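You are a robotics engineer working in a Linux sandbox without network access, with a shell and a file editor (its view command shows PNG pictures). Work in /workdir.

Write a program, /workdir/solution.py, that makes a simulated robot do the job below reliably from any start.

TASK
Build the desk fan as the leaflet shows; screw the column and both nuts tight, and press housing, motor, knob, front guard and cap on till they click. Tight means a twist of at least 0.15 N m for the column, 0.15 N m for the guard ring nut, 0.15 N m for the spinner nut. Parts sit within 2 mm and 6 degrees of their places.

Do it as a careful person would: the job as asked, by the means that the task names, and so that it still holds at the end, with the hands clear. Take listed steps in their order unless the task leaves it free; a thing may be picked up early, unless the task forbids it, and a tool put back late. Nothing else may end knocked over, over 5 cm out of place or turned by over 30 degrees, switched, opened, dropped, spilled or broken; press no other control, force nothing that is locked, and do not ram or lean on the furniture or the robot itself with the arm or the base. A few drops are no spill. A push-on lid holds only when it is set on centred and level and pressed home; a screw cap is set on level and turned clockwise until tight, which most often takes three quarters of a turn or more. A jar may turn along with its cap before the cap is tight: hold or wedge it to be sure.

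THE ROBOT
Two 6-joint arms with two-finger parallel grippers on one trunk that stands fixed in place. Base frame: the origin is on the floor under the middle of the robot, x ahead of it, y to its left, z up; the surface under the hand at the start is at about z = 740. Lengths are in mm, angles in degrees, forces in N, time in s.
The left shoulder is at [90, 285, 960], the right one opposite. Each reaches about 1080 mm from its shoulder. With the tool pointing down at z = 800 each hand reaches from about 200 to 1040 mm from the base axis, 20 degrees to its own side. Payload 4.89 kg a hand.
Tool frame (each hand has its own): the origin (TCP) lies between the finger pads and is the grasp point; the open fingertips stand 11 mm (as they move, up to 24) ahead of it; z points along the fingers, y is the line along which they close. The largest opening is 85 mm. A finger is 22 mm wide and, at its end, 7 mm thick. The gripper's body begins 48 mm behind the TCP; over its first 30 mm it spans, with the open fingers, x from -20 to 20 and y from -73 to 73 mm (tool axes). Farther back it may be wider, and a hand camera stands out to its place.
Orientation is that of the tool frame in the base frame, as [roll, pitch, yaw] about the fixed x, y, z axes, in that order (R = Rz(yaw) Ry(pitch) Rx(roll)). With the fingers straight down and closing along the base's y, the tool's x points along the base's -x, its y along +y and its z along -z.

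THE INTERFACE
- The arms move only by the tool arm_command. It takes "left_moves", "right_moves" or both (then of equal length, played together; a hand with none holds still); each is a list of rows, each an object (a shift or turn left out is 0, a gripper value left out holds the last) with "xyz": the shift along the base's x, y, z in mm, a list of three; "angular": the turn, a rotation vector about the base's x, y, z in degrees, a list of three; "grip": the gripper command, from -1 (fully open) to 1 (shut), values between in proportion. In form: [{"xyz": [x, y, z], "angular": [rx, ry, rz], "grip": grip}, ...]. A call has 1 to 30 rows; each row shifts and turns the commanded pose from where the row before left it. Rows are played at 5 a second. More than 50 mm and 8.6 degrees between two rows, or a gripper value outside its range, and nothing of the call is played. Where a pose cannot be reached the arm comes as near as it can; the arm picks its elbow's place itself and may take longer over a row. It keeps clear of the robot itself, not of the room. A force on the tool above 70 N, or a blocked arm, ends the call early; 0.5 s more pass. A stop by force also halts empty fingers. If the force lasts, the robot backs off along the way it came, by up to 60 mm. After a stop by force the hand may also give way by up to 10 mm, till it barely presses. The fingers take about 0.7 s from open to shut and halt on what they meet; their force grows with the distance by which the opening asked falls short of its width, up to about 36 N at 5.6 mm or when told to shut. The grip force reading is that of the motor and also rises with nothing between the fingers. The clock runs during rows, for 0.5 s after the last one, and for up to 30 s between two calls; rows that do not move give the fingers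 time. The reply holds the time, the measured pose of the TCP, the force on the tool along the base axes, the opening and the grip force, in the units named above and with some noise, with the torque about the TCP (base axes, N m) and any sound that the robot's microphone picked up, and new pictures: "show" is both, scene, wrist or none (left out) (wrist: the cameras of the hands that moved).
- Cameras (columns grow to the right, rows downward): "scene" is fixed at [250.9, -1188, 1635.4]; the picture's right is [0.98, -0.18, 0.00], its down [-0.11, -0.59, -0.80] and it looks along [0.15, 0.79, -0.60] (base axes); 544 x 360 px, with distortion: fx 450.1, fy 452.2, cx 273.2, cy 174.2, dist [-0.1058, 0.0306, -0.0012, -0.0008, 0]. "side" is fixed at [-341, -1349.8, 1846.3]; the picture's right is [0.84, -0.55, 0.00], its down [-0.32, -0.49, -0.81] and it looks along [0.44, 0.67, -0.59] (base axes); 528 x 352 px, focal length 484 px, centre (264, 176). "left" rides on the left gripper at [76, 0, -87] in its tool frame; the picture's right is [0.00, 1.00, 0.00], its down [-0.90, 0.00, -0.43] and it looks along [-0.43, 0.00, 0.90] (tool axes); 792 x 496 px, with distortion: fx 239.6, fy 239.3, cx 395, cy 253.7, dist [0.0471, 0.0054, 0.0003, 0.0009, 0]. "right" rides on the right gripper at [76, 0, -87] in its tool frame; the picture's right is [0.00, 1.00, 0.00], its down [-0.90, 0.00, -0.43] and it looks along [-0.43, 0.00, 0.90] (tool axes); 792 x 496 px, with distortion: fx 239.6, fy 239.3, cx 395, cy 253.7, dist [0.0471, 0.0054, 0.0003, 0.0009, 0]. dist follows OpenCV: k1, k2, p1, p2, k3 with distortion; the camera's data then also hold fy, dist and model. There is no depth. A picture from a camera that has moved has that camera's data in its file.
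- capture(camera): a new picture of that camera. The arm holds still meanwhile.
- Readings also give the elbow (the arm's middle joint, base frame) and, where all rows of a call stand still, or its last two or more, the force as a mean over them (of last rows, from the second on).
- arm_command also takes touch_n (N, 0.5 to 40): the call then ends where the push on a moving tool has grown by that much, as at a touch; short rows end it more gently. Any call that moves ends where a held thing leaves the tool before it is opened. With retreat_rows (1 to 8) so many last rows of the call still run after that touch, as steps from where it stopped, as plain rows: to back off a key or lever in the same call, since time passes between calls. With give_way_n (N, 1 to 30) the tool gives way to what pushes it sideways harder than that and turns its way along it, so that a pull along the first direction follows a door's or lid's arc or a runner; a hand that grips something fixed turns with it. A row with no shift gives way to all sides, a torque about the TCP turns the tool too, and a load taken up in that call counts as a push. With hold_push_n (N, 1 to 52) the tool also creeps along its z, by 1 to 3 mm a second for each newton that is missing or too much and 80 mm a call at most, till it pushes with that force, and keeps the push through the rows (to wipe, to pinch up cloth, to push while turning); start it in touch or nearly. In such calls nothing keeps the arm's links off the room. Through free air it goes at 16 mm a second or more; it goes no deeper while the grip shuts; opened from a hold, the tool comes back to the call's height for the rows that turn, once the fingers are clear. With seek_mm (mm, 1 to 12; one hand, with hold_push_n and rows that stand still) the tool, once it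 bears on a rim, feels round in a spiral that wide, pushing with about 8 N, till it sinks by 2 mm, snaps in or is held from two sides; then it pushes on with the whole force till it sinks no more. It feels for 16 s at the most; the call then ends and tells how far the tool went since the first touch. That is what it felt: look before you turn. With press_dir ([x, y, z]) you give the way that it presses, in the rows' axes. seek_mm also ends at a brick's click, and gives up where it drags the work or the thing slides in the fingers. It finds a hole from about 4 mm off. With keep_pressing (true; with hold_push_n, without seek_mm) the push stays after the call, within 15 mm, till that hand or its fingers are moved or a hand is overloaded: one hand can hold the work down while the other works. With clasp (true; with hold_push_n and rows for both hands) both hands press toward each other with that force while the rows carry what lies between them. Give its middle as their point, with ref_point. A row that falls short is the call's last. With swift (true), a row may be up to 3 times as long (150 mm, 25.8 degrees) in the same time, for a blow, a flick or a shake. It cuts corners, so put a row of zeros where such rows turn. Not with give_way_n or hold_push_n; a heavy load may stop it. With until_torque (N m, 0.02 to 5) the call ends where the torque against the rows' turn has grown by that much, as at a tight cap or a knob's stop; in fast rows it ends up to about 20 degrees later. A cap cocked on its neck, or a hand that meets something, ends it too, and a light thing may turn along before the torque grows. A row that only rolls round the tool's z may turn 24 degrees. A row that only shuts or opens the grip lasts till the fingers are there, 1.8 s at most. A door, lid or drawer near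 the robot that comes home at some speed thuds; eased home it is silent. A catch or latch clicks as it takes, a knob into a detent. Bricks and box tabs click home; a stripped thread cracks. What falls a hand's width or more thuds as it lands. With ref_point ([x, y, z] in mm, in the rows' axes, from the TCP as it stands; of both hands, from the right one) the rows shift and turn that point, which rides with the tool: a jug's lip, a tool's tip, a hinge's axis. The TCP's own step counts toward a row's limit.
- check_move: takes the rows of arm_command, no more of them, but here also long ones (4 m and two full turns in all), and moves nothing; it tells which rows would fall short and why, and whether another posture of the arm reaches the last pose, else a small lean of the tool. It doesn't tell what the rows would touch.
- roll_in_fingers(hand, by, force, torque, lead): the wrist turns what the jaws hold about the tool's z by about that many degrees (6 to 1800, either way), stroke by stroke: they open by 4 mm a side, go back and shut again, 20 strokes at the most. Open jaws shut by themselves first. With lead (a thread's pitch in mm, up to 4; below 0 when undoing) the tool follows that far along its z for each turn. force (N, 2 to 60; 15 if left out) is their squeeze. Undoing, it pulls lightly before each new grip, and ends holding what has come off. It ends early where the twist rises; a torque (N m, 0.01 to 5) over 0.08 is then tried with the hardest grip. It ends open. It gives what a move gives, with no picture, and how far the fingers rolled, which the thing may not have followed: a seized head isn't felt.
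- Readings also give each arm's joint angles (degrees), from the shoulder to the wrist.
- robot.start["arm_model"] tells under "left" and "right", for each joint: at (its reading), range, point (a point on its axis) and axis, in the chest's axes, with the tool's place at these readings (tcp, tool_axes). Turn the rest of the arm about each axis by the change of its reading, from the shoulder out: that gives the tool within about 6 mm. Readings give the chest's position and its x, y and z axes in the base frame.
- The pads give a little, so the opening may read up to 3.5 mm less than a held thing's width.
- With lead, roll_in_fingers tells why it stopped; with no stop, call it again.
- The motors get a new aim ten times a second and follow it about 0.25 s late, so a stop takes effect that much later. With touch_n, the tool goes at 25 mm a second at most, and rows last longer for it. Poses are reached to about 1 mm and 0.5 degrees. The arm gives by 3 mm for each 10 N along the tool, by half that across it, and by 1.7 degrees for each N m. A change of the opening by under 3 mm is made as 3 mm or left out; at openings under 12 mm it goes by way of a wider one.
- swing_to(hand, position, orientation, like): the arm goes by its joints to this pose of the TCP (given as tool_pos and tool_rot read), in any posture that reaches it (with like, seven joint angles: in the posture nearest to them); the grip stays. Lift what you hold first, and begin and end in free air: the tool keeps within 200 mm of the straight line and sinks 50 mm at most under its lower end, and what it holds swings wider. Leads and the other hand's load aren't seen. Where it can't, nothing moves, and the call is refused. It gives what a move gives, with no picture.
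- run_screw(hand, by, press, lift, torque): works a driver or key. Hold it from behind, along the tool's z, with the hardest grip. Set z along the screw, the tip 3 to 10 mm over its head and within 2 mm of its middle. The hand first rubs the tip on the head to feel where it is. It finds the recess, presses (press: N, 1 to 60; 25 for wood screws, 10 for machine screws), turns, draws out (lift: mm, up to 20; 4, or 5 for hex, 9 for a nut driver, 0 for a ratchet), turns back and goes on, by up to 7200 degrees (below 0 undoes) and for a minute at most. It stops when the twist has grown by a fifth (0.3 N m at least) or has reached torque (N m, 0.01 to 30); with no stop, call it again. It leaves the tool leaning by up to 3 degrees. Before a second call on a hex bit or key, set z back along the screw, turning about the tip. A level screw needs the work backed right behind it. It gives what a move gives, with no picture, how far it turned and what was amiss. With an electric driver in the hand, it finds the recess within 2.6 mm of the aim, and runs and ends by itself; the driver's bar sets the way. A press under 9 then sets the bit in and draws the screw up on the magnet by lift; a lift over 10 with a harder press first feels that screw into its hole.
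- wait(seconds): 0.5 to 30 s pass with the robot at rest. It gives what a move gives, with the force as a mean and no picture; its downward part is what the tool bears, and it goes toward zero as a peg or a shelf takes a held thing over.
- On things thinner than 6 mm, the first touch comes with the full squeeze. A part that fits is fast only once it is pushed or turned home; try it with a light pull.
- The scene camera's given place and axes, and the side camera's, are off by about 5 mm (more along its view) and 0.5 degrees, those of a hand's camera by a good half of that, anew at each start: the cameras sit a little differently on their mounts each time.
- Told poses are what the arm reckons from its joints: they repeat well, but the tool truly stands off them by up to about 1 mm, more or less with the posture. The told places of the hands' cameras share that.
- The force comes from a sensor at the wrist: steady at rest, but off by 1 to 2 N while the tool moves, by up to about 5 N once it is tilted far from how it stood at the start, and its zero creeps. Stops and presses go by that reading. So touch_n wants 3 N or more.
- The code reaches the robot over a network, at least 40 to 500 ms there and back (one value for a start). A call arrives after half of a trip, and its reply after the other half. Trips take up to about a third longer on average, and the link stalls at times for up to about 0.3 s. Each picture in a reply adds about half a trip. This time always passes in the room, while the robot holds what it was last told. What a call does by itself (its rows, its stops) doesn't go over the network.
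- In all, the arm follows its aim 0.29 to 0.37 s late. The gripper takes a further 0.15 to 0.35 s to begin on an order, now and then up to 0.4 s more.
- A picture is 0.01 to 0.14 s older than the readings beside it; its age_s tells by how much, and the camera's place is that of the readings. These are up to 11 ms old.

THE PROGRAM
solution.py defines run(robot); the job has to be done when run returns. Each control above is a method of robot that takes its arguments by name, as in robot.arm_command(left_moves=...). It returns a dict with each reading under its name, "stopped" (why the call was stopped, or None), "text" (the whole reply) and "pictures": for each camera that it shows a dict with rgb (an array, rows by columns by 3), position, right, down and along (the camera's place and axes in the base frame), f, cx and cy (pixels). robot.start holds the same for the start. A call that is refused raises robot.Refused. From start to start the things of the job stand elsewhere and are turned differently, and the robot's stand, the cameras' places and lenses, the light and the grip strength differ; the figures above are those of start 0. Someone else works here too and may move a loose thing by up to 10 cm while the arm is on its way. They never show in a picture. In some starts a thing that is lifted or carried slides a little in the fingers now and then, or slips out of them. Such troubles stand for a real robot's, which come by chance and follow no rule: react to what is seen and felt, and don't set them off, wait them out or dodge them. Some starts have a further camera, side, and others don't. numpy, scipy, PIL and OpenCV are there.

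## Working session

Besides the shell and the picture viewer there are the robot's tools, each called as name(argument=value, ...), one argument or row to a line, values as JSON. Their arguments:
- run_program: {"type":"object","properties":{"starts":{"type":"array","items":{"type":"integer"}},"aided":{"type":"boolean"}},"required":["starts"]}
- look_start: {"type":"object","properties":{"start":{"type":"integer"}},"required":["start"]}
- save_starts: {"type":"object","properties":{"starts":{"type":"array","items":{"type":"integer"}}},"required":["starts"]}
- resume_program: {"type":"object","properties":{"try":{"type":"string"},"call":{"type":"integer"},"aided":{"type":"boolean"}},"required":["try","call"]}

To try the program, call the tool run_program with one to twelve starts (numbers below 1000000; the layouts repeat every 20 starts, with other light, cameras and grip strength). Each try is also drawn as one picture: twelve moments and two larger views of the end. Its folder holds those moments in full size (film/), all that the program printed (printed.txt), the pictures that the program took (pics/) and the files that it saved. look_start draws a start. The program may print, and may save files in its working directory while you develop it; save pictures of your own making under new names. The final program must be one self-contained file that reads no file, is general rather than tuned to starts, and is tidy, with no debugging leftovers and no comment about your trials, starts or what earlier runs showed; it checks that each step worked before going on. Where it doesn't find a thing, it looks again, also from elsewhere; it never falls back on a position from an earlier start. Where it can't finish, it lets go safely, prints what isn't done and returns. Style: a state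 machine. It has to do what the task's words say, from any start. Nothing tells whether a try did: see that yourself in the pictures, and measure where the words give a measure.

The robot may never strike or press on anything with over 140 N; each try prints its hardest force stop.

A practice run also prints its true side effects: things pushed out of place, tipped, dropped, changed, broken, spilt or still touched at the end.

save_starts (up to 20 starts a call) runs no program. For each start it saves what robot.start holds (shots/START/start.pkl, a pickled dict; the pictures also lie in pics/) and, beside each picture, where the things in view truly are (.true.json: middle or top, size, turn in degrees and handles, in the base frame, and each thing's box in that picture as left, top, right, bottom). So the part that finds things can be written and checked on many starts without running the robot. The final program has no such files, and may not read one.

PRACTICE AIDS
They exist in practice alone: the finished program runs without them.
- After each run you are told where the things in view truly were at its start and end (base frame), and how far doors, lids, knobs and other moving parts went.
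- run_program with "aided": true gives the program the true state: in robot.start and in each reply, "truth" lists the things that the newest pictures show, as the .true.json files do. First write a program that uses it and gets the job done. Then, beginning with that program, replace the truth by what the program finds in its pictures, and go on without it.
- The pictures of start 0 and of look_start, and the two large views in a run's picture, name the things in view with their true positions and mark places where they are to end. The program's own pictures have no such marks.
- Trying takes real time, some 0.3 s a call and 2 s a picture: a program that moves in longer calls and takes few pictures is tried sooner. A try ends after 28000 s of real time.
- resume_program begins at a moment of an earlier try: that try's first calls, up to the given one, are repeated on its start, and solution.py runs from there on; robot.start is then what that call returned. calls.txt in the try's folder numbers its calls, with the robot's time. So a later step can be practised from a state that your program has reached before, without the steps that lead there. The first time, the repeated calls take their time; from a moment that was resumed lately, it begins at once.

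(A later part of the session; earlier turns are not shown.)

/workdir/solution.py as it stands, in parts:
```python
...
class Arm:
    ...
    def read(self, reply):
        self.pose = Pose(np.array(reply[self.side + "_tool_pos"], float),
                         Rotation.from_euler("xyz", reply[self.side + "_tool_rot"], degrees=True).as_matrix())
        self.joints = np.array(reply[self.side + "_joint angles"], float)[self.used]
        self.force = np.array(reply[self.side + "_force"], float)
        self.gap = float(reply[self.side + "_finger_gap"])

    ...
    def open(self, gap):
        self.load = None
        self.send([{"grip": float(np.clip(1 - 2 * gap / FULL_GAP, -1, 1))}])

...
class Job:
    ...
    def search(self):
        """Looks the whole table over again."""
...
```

```bash
cd /workdir && sed -n 1,620p solution.py
```

```text
"""Builds the desk fan of the leaflet with two arms and their hand cameras.

Lengths are in mm, angles in degrees, forces in N; places are in the base frame.
A part's own frame has its origin in the middle of its foot and z up, as it sits in the fan.
"""
from copy import copy
from dataclasses import dataclass, replace
from functools import lru_cache
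from itertools import chain, islice, product

import cv2
import numpy as np
from scipy.ndimage import maximum_filter1d
from scipy.spatial.transform import Rotation

TABLE = 740.0
UP = np.array([0.0, 0.0, 1.0])
FINGERS_DOWN = np.diag([-1.0, 1.0, -1.0])
CAMERA_IN_TOOL = np.array([76.0, 0.0, -87.0])
FULL_GAP = 85.0
SIDES = ("left", "right")
BATCH = 4000                # so many places or poses are worked on at a time


# ---------------------------------------------------------------- geometry

def turn(vector):
    """Rotation matrix of a rotation vector in degrees."""
    return cv2.Rodrigues(np.radians(np.asarray(vector, float)))[0]


def turn_z(angle):
    return turn([0.0, 0.0, angle])


def rotation_vector(matrix):
    return Rotation.from_matrix(matrix).as_rotvec(degrees=True)


def wrap(angle, period=360.0):
    return (angle + period / 2) % period - period / 2


def length(vector):
    return float(np.linalg.norm(vector))


def unit(vector):
    return vector / (np.linalg.norm(vector, axis=-1, keepdims=True) + 1e-9)


def angle_between(first, second):
    """Of unit vectors."""
    return np.degrees(np.arccos(np.clip((first * second).sum(-1), -1, 1)))


def tip_ahead(gap):
    """How far the fingertips stand ahead of the TCP at this opening."""
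    return float(np.interp(gap, [0, 9, 16, 28, 45, 56, 70, 85],
                           [24.1, 24.6, 24.8, 24.1, 22.3, 19.9, 16.6, 11.1]))


@dataclass(frozen=True)
class Pose:
    """A place and the axes there; or a row of many."""
    at: np.ndarray
    axes: np.ndarray

    def __matmul__(self, other):
        return Pose(self.place(other.at), self.axes @ other.axes)

    def __getitem__(self, chosen):
        return Pose(self.at[chosen], self.axes[chosen])

    def batches(self):
        return (self[first:first + BATCH] for first in range(0, len(self.at), BATCH))

    def place(self, points):
        return np.asarray(points, float) @ self.axes.T + self.at

    def place_each(self, points):
        """The points as each pose of a row places them."""
        return points @ self.axes.swapaxes(-1, -2) + self.at[..., None, :]

    def local(self, points):
        return (np.asarray(points, float) - self.at) @ self.axes

    def inverse(self):
        return Pose(-self.at @ self.axes, self.axes.T)

    def shifted(self, shift):
        return Pose(self.at + shift, self.axes)

    def raised(self, height):
        return self.shifted(height * UP)

    def spun(self, angle):
        return Pose(self.at, turn_z(angle) @ self.axes)


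def upright(x, y, z, yaw=0.0):
    return Pose(np.array([x, y, z], float), turn_z(yaw))


def row_of(poses):
    return Pose(*map(np.array, zip(*((pose.at, pose.axes) for pose in poses))))


# ---------------------------------------------------------------- the parts

# An outline's points lie on a plain edge, on the ridge of a thin wall, or on the top or the foot
# of an outer wall. A top is used where its wall faces away from the camera, a foot where it faces it.
# A line along a round wall shows only where the wall turns away.
EDGE, RIDGE, TOP, FOOT, WALL = range(5)


@dataclass(frozen=True)
class Outline:
    """Points with tangents (anticlockwise from above) along the lines that a part shows."""
    points: np.ndarray
    tangents: np.ndarray
    roles: np.ndarray

    def __add__(self, other):
        return Outline(np.vstack([self.points, other.points]),
                       np.vstack([self.tangents, other.tangents]),
                       np.concatenate([self.roles, other.roles]))

    def placed(self, pose):
        return Outline(pose.place(self.points), self.tangents @ pose.axes.T, self.roles)

    def only(self, chosen):
        return Outline(self.points[chosen], self.tangents[chosen], self.roles[chosen])


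def circle(radius, z, role=EDGE, y=0.0, count=None):
    angles = np.linspace(0, 2 * np.pi, count or int(np.clip(2.6 * radius, 12, 90)), endpoint=False)
    cos, sin = np.cos(angles), np.sin(angles)
    return Outline(np.c_[radius * cos, y + radius * sin, np.full_like(cos, z)],
                   np.c_[-sin, cos, 0 * cos], np.full(len(cos), role))


def line(start, end, role=EDGE):
    start, end = np.array(start, float), np.array(end, float)
    span = length(end - start)
    steps = np.linspace(2, span - 2, int(np.clip(span / 2.2, 3, 16)))
    tangent = (end - start) / span
    return Outline(start + steps[:, None] * tangent, np.tile(tangent, (len(steps), 1)),
                   np.full(len(steps), role))


def rectangle(size_x, size_y, z, role=EDGE):
    corners = [(i * size_x / 2, j * size_y / 2, z) for i, j in ((1, 1), (-1, 1), (-1, -1), (1, -1))]
    return joined(line(corners[k - 1], corners[k], role) for k in range(4))


def drum(radius, low, high):
    return circle(radius, high, TOP) + circle(radius, low, FOOT)


def box(size_x, size_y, high):
    return rectangle(size_x, size_y, high, TOP) + rectangle(size_x, size_y, 0, FOOT)


def joined(outlines):
    first, *rest = outlines
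    return sum(rest, first)


@dataclass(frozen=True)
class Block:
    """An upright box (half sizes a, b), cylinder (radius) or ring (and inner) between two heights."""
    low: float
    high: float
    radius: float = 0.0
    inner: float = 0.0
    a: float = 0.0
    b: float = 0.0
    x: float = 0.0
    y: float = 0.0
    solid: bool = True      # else it is the room that spokes or blades take up

    def distance(self, points):
        x, y = np.abs(points[..., 0] - self.x) - self.a, np.abs(points[..., 1] - self.y) - self.b
        across = np.hypot(np.maximum(x, 0), np.maximum(y, 0)) + np.minimum(np.maximum(x, y), 0)
        across = np.maximum(across - self.radius, self.inner - across if self.inner else -np.inf)
        along = np.maximum(points[..., 2] - self.high, self.low - points[..., 2])
        return np.hypot(np.maximum(across, 0), np.maximum(along, 0)) + np.minimum(np.maximum(across, along), 0)

    def points(self):
        """Points round the block, and across it where it is wide."""
        if self.radius:
            flat = np.vstack([circle(radius, 0, count=24 if radius > 35 else 12).points
                              for radius in np.arange(self.radius, self.inner, -22)])
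        else:
            flat = np.array(list(product((-self.a, 0, self.a), (-self.b, 0, self.b), (0,))))
        levels = np.linspace(self.low, self.high, 2 + int((self.high - self.low) // 25))
        return np.vstack([flat + (self.x, self.y, z) for z in levels])

    def lines(self):
        """Its edges, and lines along a round wall."""
        if self.radius:
            rims = [circle(radius, z) for radius in {self.radius, self.inner} - {0} for z in (self.low, self.high)]
            feet, role = circle(self.radius, self.low, count=24).points, WALL
        else:
            rims = [rectangle(2 * self.a, 2 * self.b, z) for z in (self.low, self.high)]
            feet, role = np.array(list(product((-self.a, self.a), (-self.b, self.b), (self.low,)))), EDGE
        return joined(rims + [line(foot, (*foot[:2], self.high), role) for foot in feet if self.high - self.low > 5])

    def grown(self, by):
        return replace(self, low=self.low - by, high=self.high + by, radius=self.radius and self.radius + by,
                       inner=self.inner and self.inner - by, a=self.a and self.a + by, b=self.b and self.b + by)

    def placed(self, pose):
        """The block at an upright pose that is turned by a multiple of 90 degrees."""
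        a, b, _ = np.abs(pose.axes @ (self.a, self.b, 0))
        x, y, z = pose.at
        return replace(self, low=self.low + z, high=self.high + z, a=a, b=b, x=x, y=y)


def cage(low, high, radius, inner=0.0):
    return Block(low, high, radius, inner, solid=False)


@dataclass(frozen=True)
class Grip:
    """Fingers from above that close along the part's y, their tips centred on a point of it."""
    width: float
    tips: tuple


@dataclass(frozen=True)
class Stance:
    """One way in which a part rests on the table, and how it looks then (in its own frame)."""
    rest: Pose
    outline: Outline
    filled: np.ndarray      # points that show the part's colour
    empty: np.ndarray       # points that do not
    period: float           # the turn after which it looks the same; 0 if it is round


@dataclass(eq=False)
class Kind:
    name: str
    colour: str
    blocks: list
    outline: Outline
    filled: Outline
    empty: Outline
    grip: Grip = None       # by which it is fitted
    period: float = 0.0
    holes: tuple = ()       # outlines of their mouths
    reversible: bool = False
    clarity: float = 0.26   # the strength of its edges in a picture

    def __post_init__(self):
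        self.hull = np.vstack([block.points() for block in self.blocks])
        self.height = max(block.high for block in self.blocks)
        self.reach = np.linalg.norm(self.hull[:, :2], axis=1).max()
        self.centre = self.height / 2 * UP
        self.girth = np.hypot(self.reach, self.height / 2)
        self.tumbles = self.reach < 31          # whether it can rest on its side
        self.stances = [Stance(upright(0, 0, 0), self.outline, self.filled.points, self.empty.points, self.period)]
        if self.tumbles and not self.period and self.height > self.reach:
            self.stances.append(self.lying_round())

    def distance(self, points, solid=False):
        return np.min([block.distance(points) for block in self.blocks if block.solid or not solid], axis=0)

    def resting(self, up):
        """Its pose on the level z = 0, with its centre over the origin and this way of its own up."""
        about = np.cross(up, UP)
        axes = turn(angle_between(up, UP) * (unit(about) if length(about) > 1e-6 else np.array([0, 1, 0])))
        return Pose(-axes @ self.centre * (1, 1, 0) - (self.hull @ up).min() * UP, axes)

    def lying_round(self):
        """On its side, with its own -x up."""
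        body = self.blocks[0]
        sides = [line((0, s * b.radius, b.low), (0, s * b.radius, b.high))
                 for b in self.blocks for s in (-1, 1) if b.high - b.low > 6]
        ends = [circle(body.radius, z) for z in (body.low, body.high)]
        ends = [end.only(end.points[:, 0] < -0.4 * body.radius) for end in ends]
        filled = [(-0.8 * body.radius, y * body.radius, z) for y in (-0.5, 0, 0.5)
                  for z in np.linspace(3, body.high - 3, 6)]
        filled += [(-0.8 * b.radius, 0, z) for b in self.blocks[1:] if b.radius > 5
                   for z in np.linspace(b.low + 4, b.high - 2, 6)]
        empty = [(0, s * (b.radius + 5), z) for b in self.blocks for s in (-1, 1)
                 for z in np.linspace(b.low + 3, b.high - 1, 4)]
        empty += [(0, y, z) for y in (-5, 0, 5) for z in (-7, self.height + 6)]
        rest = self.resting(np.array([-1.0, 0, 0]))
        return Stance(rest, joined(sides + ends), np.array(filled), np.array(empty), 360)


WEIGHT = Kind("ballast weight", "grey", [Block(0, 22, a=8, b=28)],
              box(16, 56, 22), rectangle(8, 48, 22), rectangle(30, 70, 22), Grip(56, (-3, 0, 13)), 180,
              reversible=True, clarity=0.28)
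SWITCH = Kind("speed switch", "black", [Block(0, 22, a=10, b=10), Block(22, 39, 3)],
              box(20, 20, 21) + circle(2.5, 39, TOP), rectangle(15, 15, 22), rectangle(36, 36, 22),
              Grip(20, (3, 0, 13.5)), 90, clarity=0.165)
BATTERY = Kind("battery pack", "blue", [Block(0, 22, a=10, b=17)],
               box(20, 34, 21), rectangle(14, 28, 22), rectangle(32, 46, 22), Grip(34, (8, 0, 14.5)), 180,
               reversible=True, clarity=0.21)
COVER = Kind("base cover", "beige", [Block(0, 20, 62), Block(20, 30, 18.5)],
             circle(62, 19.5, TOP) + circle(10.25, 30) + circle(4, 20, y=-36, count=30),
             circle(52, 20) + circle(26, 20), circle(68, 20) + circle(6, 30) + circle(2, 20, y=-36, count=50),
             Grip(37, (0, 0, 22)), 360, (circle(10.25, 30), circle(4, 20, y=-36, count=30)), clarity=0.3)
KNOB = Kind("speed knob", "teal", [Block(0, 15, 11)],
            drum(11, 0, 14.5), circle(7, 15), circle(16, 15), Grip(22, (0, 0, 3)), holes=(circle(3.2, 0),))
COLUMN = Kind("column", "teal", [Block(0, 55, 14), Block(55, 66, 8)],
              drum(14, 0, 55), circle(11, 55) + circle(5, 66), circle(20, 55), Grip(28, (0, 0, 36)),
              holes=(circle(4, 0),))
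HOUSING = Kind("motor housing", "beige",
               [Block(0, 17, 15.5), cage(17, 34, 15.5), Block(34, 43, 20), Block(43, 46, 28), Block(46, 60, 18, 14.3)],
               drum(28, 43, 46) + circle(14.3, 60), circle(24, 46), circle(34, 46), Grip(36, (0, 0, 48)),
               holes=(circle(8, 0),), clarity=0.22)
MOTOR = Kind("motor", "brown", [Block(0, 36, 14), Block(36, 76, 2.5)],
             drum(13.4, 0, 36), circle(10, 36), circle(20, 36), Grip(28, (0, 0, 28.5)), clarity=0.16)
REAR_GUARD = Kind("rear guard", "beige",
                  [Block(0, 3, 31, 18.6), Block(29, 40, 71.5, 67.5), Block(29, 34, 74, 71.5),
                   cage(0, 12, 50, 31), cage(4, 27, 74, 50)],
                  circle(74, 34, TOP) + circle(31, 3) + circle(18.6, 3),
                  circle(69.7, 40) + circle(25, 3), circle(81, 34) + circle(11, 3), Grip(5.5, (0, 70.5, 28.8)))
RING_NUT = Kind("guard ring nut", "teal", [Block(0, 13, 24.5, 18.2)], drum(24.2, 0, 13) + circle(18.2, 13),
                circle(21.3, 13), circle(30, 13) + circle(9, 13) + circle(11, 13), Grip(49, (0, 0, 3)), reversible=True,
                clarity=0.3)
PROPELLER = Kind("propeller", "teal", [cage(0, 14, 58), Block(0, 24, 16)],
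                 circle(15.5, 24, TOP) + circle(3, 24), circle(10, 24) + circle(38, 7), circle(66, 7),
                 Grip(32, (0, 0, 16)), holes=(circle(3, 24),), clarity=0.2)
SPINNER = Kind("spinner nut", "beige", [Block(0, 14, 13), Block(14, 18, 10.3)],
               drum(13, 0, 14), circle(8, 18), circle(18, 18), Grip(26, (0, 0, 3)), holes=(circle(3.2, 0),),
               clarity=0.3)
FRONT_GUARD = Kind("front guard", "beige", [Block(0, 11, 75, 70), cage(11, 42, 75), Block(42, 54, 19)],
                   drum(74.75, 0, 11) + circle(19, 54, TOP), circle(72.5, 11) + circle(14, 54) + circle(8, 54),
                   circle(81, 11), Grip(38, (0, 0, 45)), clarity=0.18)
CAP = Kind("hub cap", "teal", [Block(0, 11.2, 22), cage(11.2, 13, 20)],
           drum(21.9, 0, 11.5), circle(17, 13) + circle(8, 13), circle(27, 13), Grip(44, (0, 0, 3)),
           holes=(circle(19.3, 0),))
STRANGER = Kind("thing of another job", "yellow", [Block(0, 50, 32)], circle(25, 30), circle(15, 30), circle(35, 30))


@dataclass(frozen=True)
class Step:
    """One part's way into the fan. Heights are those of the part's foot above the table."""
    kind: Kind
    fixing: str             # "lay", "click" or "screw"
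    entry: float            # above this it can touch nothing
    start: float            # where it rests before it is pressed or turned
    home: float
    radius: float = 0.0     # of a seat beside the fan's axis
    bearing: float = 0.0

    def seat(self, height):
        return upright(0, 0, height, self.bearing) @ upright(self.radius, 0, 0)


STEPS = [
    Step(WEIGHT, "lay", 13, 4, 4, 32, 0),
    Step(WEIGHT, "lay", 13, 4, 4, 32, 180),
    Step(SWITCH, "lay", 13, 4, 4, 36, -90),
    Step(BATTERY, "lay", 13, 4, 4, 33, 90),
    Step(COVER, "lay", 44, 14, 14),
    Step(KNOB, "click", 43, 35.5, 34, 36, -90),
    Step(COLUMN, "screw", 58, 47.3, 44),
    Step(HOUSING, "click", 110, 100.5, 99),
    Step(MOTOR, "click", 159, 133, 132),
    Step(REAR_GUARD, "lay", 170, 144, 144),
    Step(RING_NUT, "screw", 170, 157, 147),
    Step(PROPELLER, "lay", 208, 172, 172),
    Step(SPINNER, "screw", 208, 202, 196),
    Step(FRONT_GUARD, "click", 186, 179.2, 178),
    Step(CAP, "click", 232, 224.3, 223.4),
]
KINDS = [step.kind for step in STEPS]


def fan_after(count):
    """The fan as one part, when so many steps are done."""
    done = STEPS[:count]
    blocks = [Block(0, 4, 62), cage(4, 12, 55), Block(4, 19.5, 62, 54.7), Block(4, 43, 10), Block(43, 58, 4)]
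    blocks += [block.placed(step.seat(step.home)) for step in done for block in step.kind.blocks]
    post = circle(3.5, 58, TOP)
    if count < 5:
        pockets = [rectangle(2 * s.kind.blocks[0].a + 4.2, 2 * s.kind.blocks[0].b + 4.2, 12.2, RIDGE).placed(s.seat(0))
                   for s in STEPS[count:4]]
        tops = [s.kind.outline.only(s.kind.outline.roles == TOP).placed(s.seat(s.home)) for s in done]
        outline = joined([circle(62, 14, TOP), circle(54.7, 19.5), post] + pockets + tops)
        return Kind("fan", "beige", blocks, outline, circle(58, 19) + circle(14, 6), circle(68, 14), period=360)
    lid, bore, guard = circle(62, 33.5, TOP, count=60), circle(10.25, 44), circle(74, 178, TOP, count=60)
    motor, shaft = circle(13.4, 168, TOP), circle(2.5, 208, TOP)
    outline = [lid + bore + post + circle(2.5, 43, TOP, -36, 30),
               lid + bore + post + circle(11, 48.5, TOP, -36),
               lid + circle(14, 99, TOP),
               lid + circle(14.3, 159),
               lid + motor + shaft,
               guard + motor + shaft,
               guard + circle(24.2, 160, TOP) + motor + shaft,
               guard + circle(15.5, 196, TOP) + shaft,
               guard + circle(13, 210, TOP),
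               circle(74.75, 189, TOP) + circle(19, 232, TOP),
               circle(74.75, 189, TOP) + circle(21.9, 235, TOP)][count - 5]
    if count < 7:
        empty = circle(68, 34) + circle(2, 38, y=-36, count=60)
        return Kind("fan", "beige", blocks, outline, circle(54, 34), empty, period=360)
    if count < 10:
        return Kind("fan", "beige", blocks, outline, circle(54, 34), circle(68, 34))
    top, seat = done[-1].kind, done[-1].seat(done[-1].home)
    return Kind("fan", top.colour, blocks, outline, top.filled.placed(seat), top.empty.placed(seat))


@dataclass(eq=False)
class Thing:
    """A part at the place where it was last seen."""
    kind: Kind
    pose: Pose
    score: float = 0.0
    studied: bool = False   # whether it was seen from all round

    @property
    def centre(self):
        return self.pose.place(self.kind.centre)

    @property
    def middle(self):
        """The point of the table under its centre."""
        return self.centre * (1, 1, 0) + TABLE * UP

    @property
    def tilt(self):
        return angle_between(self.pose.axes[:, 2], UP)

    @property
    def yaw(self):
        return np.degrees(np.arctan2(*self.pose.axes[1::-1, 0]))

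    @property
    def stands(self):
        """Whether it is upright on the table."""
        return self.tilt < 1 and abs(self.pose.at[2] - TABLE) < 1

    def hull(self):
        return self.pose.place(self.kind.hull)

    def distance(self, points):
        return self.kind.distance(self.pose.local(points))

    def overlaps(self, other):
        """Whether the two would have to lie in one place."""
        if length(self.middle - other.middle) > 160:
            return False
        hulls = [cv2.convexHull(thing.hull()[:, :2].astype(np.float32)) for thing in (self, other)]
        return cv2.intersectConvexConvex(*hulls)[0] > 0.3 * min(map(cv2.contourArea, hulls))


# ---------------------------------------------------------------- seeing

def ramp(values, zero, one):
    return np.clip((values - zero) / (one - zero), 0, 1)


class Eye:
    """A hand camera: the error of its mount, and the colour in which it shows the table."""

    def __init__(self):
        self.mount = np.zeros(6)
        self.grey = np.full(3, 110.0)

    def learn_grey(self, views, points):
        """Takes the table's colour from points that lie mostly on bare table."""
        samples = []
        for view in views:
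            pixels = view.project(points)
            samples.append(view.sample(pixels)[view.shows(pixels)])
        self.grey = np.median(np.vstack(samples), axis=0)


class View:
    """One picture of a hand camera."""

    def __init__(self, eye, picture, tool, gap, load=None):
        self.eye, self.tool, self.gap, self.load = eye, tool, gap, load
        self.image = cv2.GaussianBlur(picture["rgb"].astype(np.float32), (0, 0), 0.6)
        u, _, v = np.linalg.svd(np.array([picture[k] for k in ("right", "down", "along")], float))
        self.told = Pose(np.array(picture["position"], float), (u @ v).T)
        self.focus = np.array([picture["f"], picture.get("fy", picture["f"])])
        self.centre = np.array([picture["cx"], picture["cy"]])
        self.lens = picture.get("dist", [0.0] * 5)
        self.masks = {}

    def camera(self):
        return self.told @ Pose(self.eye.mount[:3], turn(self.eye.mount[3:]))

    def project(self, points):
        local = self.camera().local(points)
        depth = np.maximum(local[..., 2], 1.0)
        x, y = np.clip(local[..., 0] / depth, -4, 4), np.clip(local[..., 1] / depth, -4, 4)
        k1, k2, p1, p2, k3 = self.lens
        square = x * x + y * y
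        gain = 1 + square * (k1 + square * (k2 + square * k3))
        bent = np.stack([x * gain + 2 * p1 * x * y + p2 * (square + 2 * x * x),
                         y * gain + 2 * p2 * x * y + p1 * (square + 2 * y * y)], -1)
        return bent * self.focus + self.centre

    def free_mask(self, hide_load=True):
        """1 where the picture shows neither the fingers nor what they hold."""
        key = self.eye.mount.round(1).tobytes(), hide_load
        if key not in self.masks:
            mask = np.zeros(self.image.shape[:2], np.uint8)
            mask[3:400, 3:-3] = 1
            tip, inner = tip_ahead(self.gap), self.gap / 2
            hulls = []
            for s in (-1, 1):
                hulls.append(list(product((-12.5, 12), (s * (inner - 1), s * (inner + 14)), (tip + 1.5, tip - 45))))
                hulls.append(list(product((-15, 15), (s * inner, s * (inner + 33)), (tip - 30,)))
                             + list(product((-21, 21), (s * min(inner, 12), s * 80), (-55,))))
            if self.load and hide_load:
                hulls.append(self.load.held.place(self.load.kind.hull))
            for hull in hulls:
                corners = np.clip(self.project(self.tool.place(hull)), -5000, 5000).astype(np.int32)
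                cv2.fillConvexPoly(mask, cv2.convexHull(corners), 0)
            self.masks[key] = cv2.erode(mask, np.ones((5, 5), np.uint8))
        return self.masks[key]

    def sample(self, pixels, source=None, how=cv2.INTER_LINEAR):
        source = self.image if source is None else source
        grid = pixels.reshape(len(pixels), -1, 2).astype(np.float32)
        return cv2.remap(source, grid, None, how).reshape(pixels.shape[:-1] + source.shape[2:])

    def shows(self, pixels):
        return self.sample(pixels, self.free_mask(), cv2.INTER_NEAREST) > 0

    def tones(self, pixels):
        """Logarithm of the colour, with the table's as zero. What is burnt out counts as far brighter."""
        colour, grey = self.sample(pixels), np.float32(self.eye.grey + 8)
        burnt = ramp(colour[..., :2].min(-1), 247, 254) * ramp(colour[..., 2], 215, 245)
        return np.log((colour + 8) / grey) + burnt[..., None] * np.maximum(0.62 - np.log(263 / grey), 0)

    def edges_beside_fingers(self):
        return np.dstack(edges_of(np.log(self.image + 8))) * self.free_mask(False)[..., None]

    def snap(self, outline, reach):
        """Where the outline's points truly show, across the outline and within reach pixels.

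        Gives which points show, their pixels, their normals and their contrast.
        """
        pixels = self.project(outline.points)
        along = self.project(outline.points + 0.5 * outline.tangents) - pixels
        along /= np.linalg.norm(along, axis=1, keepdims=True) + 1e-9
        normals = along[:, ::-1] * (1, -1)
        offsets = np.arange(-reach - 1.5, reach + 1.51, 0.25)
        track = pixels[:, None] + normals[:, None] * offsets[:, None]
        sight = self.camera().at - outline.points
        facing = (np.cross(outline.tangents, UP) * sight).sum(1) / np.linalg.norm(sight, axis=1)
        seen = (self.shows(track[:, [0, -1]]).all(1)
                & (outline.roles != np.where(facing > 0.02, TOP, FOOT)))
        profile = sum(self.sample(track + k * along[:, None], how=cv2.INTER_CUBIC) for k in (-1, 0, 1))
        profile /= 3 * self.eye.grey
        edge = np.linalg.norm(profile[:, 8:-4] - profile[:, 4:-8], axis=-1)
        light = profile.sum(-1)
        ridge = np.maximum(light[:, 6:-6] - (light[:, :-12] + light[:, 12:]) / 2, 0) / 2
        response = np.where(outline.roles[:, None] == RIDGE, ridge, edge)
        offsets = offsets[6:-6]
        peaks = np.zeros_like(response)
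        inner = response[:, 1:-1]
        peaks[:, 1:-1] = inner * ((inner >= response[:, :-2]) & (inner > response[:, 2:]))
        best = np.argmax(peaks * np.exp(-0.5 * (offsets / reach) ** 2), axis=1).clip(1, len(offsets) - 2)
        rows = np.arange(len(best))
        before, top, after = (response[rows, best + k] for k in (-1, 0, 1))
        offset = offsets[best] + 0.125 * np.clip((before - after) / (before - 2 * top + after - 1e-9), -1, 1)
        return seen, pixels + normals * offset[:, None], normals, peaks[rows, best]


def colour_of(tones, name):
    """How far each pixel has the named colour, from 0 to 1."""
    red, green, blue = np.moveaxis(tones, -1, 0)
    light, greenish, bluish = (red + green + blue) / 3, green - red, blue - green
    if name == "teal":
        return ramp(greenish, 0.12, 0.35) * ramp(bluish, -0.25, -0.15) * ramp(bluish, 0.3, 0.2)
    if name == "blue":
        return ramp(bluish, 0.2, 0.45)
    if name == "black":
        return ramp(light, -0.1, -0.55) * ramp(np.abs(greenish) + np.abs(bluish), 0.35, 0.2)
    if name == "yellow":
        return ramp(red - blue, 0.7, 0.9)
    if name in ("beige", "brown"):
        warm = ramp(red - blue, *((0.05, 0.17) if name == "beige" else (0.02, 0.12))) * ramp(red - blue, 0.9, 0.7)
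        glaring = ramp(light, 0.35, 0.55) * ramp(np.abs(greenish), 0.25, 0.15)
        return np.maximum(warm, glaring)
    return ramp(np.abs(greenish) + np.abs(bluish), 0.25, 0.12)


def edges_of(tones):
    """Edge strength times the cosine and the sine of twice the edge's direction."""
    smooth = cv2.GaussianBlur(tones, (0, 0), 0.7)
    dx, dy = cv2.Sobel(smooth, -1, 1, 0, scale=1 / 8), cv2.Sobel(smooth, -1, 0, 1, scale=1 / 8)
    xx, yy, xy = (np.einsum("ijk,ijk->ij", a, b) for a, b in ((dx, dx), (dy, dy), (dx, dy)))
    strength = np.sqrt(xx + yy + 1e-8)
    crest = np.maximum(strength - cv2.GaussianBlur(strength, (0, 0), 1.8), 0)
    scale = crest / (crest + 0.015) / strength ** 2
    return (xx - yy) * scale, 2 * xy * scale


class Map:
    """Several views laid over each other on level planes, to search a stretch of the table."""

    SPARSE = 4              # only every so many cells are projected

    def __init__(self, views, low, high, cell):
        self.views, self.cell = views, cell
        counts = np.ceil(np.subtract(high, low) / cell / self.SPARSE).astype(int) * self.SPARSE
        self.grid = np.stack(np.meshgrid(*(low[k] + cell * np.arange(counts[k]) for k in (0, 1))), -1)
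        self.layers = {}

    def warped(self, z):
        """For each view its tones on the plane z, and how much each of its cells counts."""
        size = self.grid.shape[1::-1]
        sparse = cv2.resize(self.grid, None, fx=1 / self.SPARSE, fy=1 / self.SPARSE, interpolation=cv2.INTER_AREA)
        points = np.dstack([sparse, np.full(sparse.shape[:2], z)])
        for view in self.views:
            offset = view.camera().at - points
            steepness = offset[..., 2] ** 2 / (offset ** 2).sum(-1)
```

```bash
cd /workdir && cat > /tmp/unused.py <<'EOF'
import ast,re,collections
src=open('solution.py').read()
t=ast.parse(src)
names=[]
for n in ast.walk(t):
    if isinstance(n,(ast.FunctionDef,ast.ClassDef)): names.append(n.name)
    if isinstance(n,ast.Assign):
        for x in n.targets:
            for y in ast.walk(x):
                if isinstance(y,ast.Name): names.append(y.id)
                if isinstance(y,ast.Attribute): names.append(y.attr)
    if isinstance(n,(ast.Import,ast.ImportFrom)):
        for a in n.names: names.append((a.asname or a.name).split('.')[0])
for k in sorted(set(names)):
    c=len(re.findall(r'\b'+re.escape(k)+r'\b',src))
    if c<2: print(k,c)
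# unused args
for n in ast.walk(t):
    if isinstance(n,ast.FunctionDef):
        body=ast.unparse(ast.Module(n.body,[]))
        for a in n.args.args:
            if a.arg!='self' and not re.search(r'\b'+a.arg+r'\b',body): print('arg',n.name,a.arg)
EOF
python3 /tmp/unused.py; grep -n -i -E "debug|trial|start [0-9]|TODO|earlier run|truth|open\(|pickle" solution.py | head
```

```text
__add__ 1
__getitem__ 1
__matmul__ 1
__post_init__ 1
1360:    def open(self, gap):
1367:            self.open(max(self.gap, load.width) + 8)
1731:        seat, trial = self.fan.pose.place(step.seat(step.home).at), copy(self)
1734:            trial.loose = [kept for kept in trial.loose if kept is not other]
1735:            if any(trial.fitting_plans(thing, step, self.arms)):
1741:        trial = copy(self)
1745:                trial.fan = self.fan_for(other.kind)
1746:                trial.loose = [kept for kept in self.loose if KINDS.index(kept.kind) >= turn_of]
1747:                if (not any(trial.fitting_plans(other, STEPS[turn_of], self.arms))
1892:        arm.open(FULL_GAP)
```

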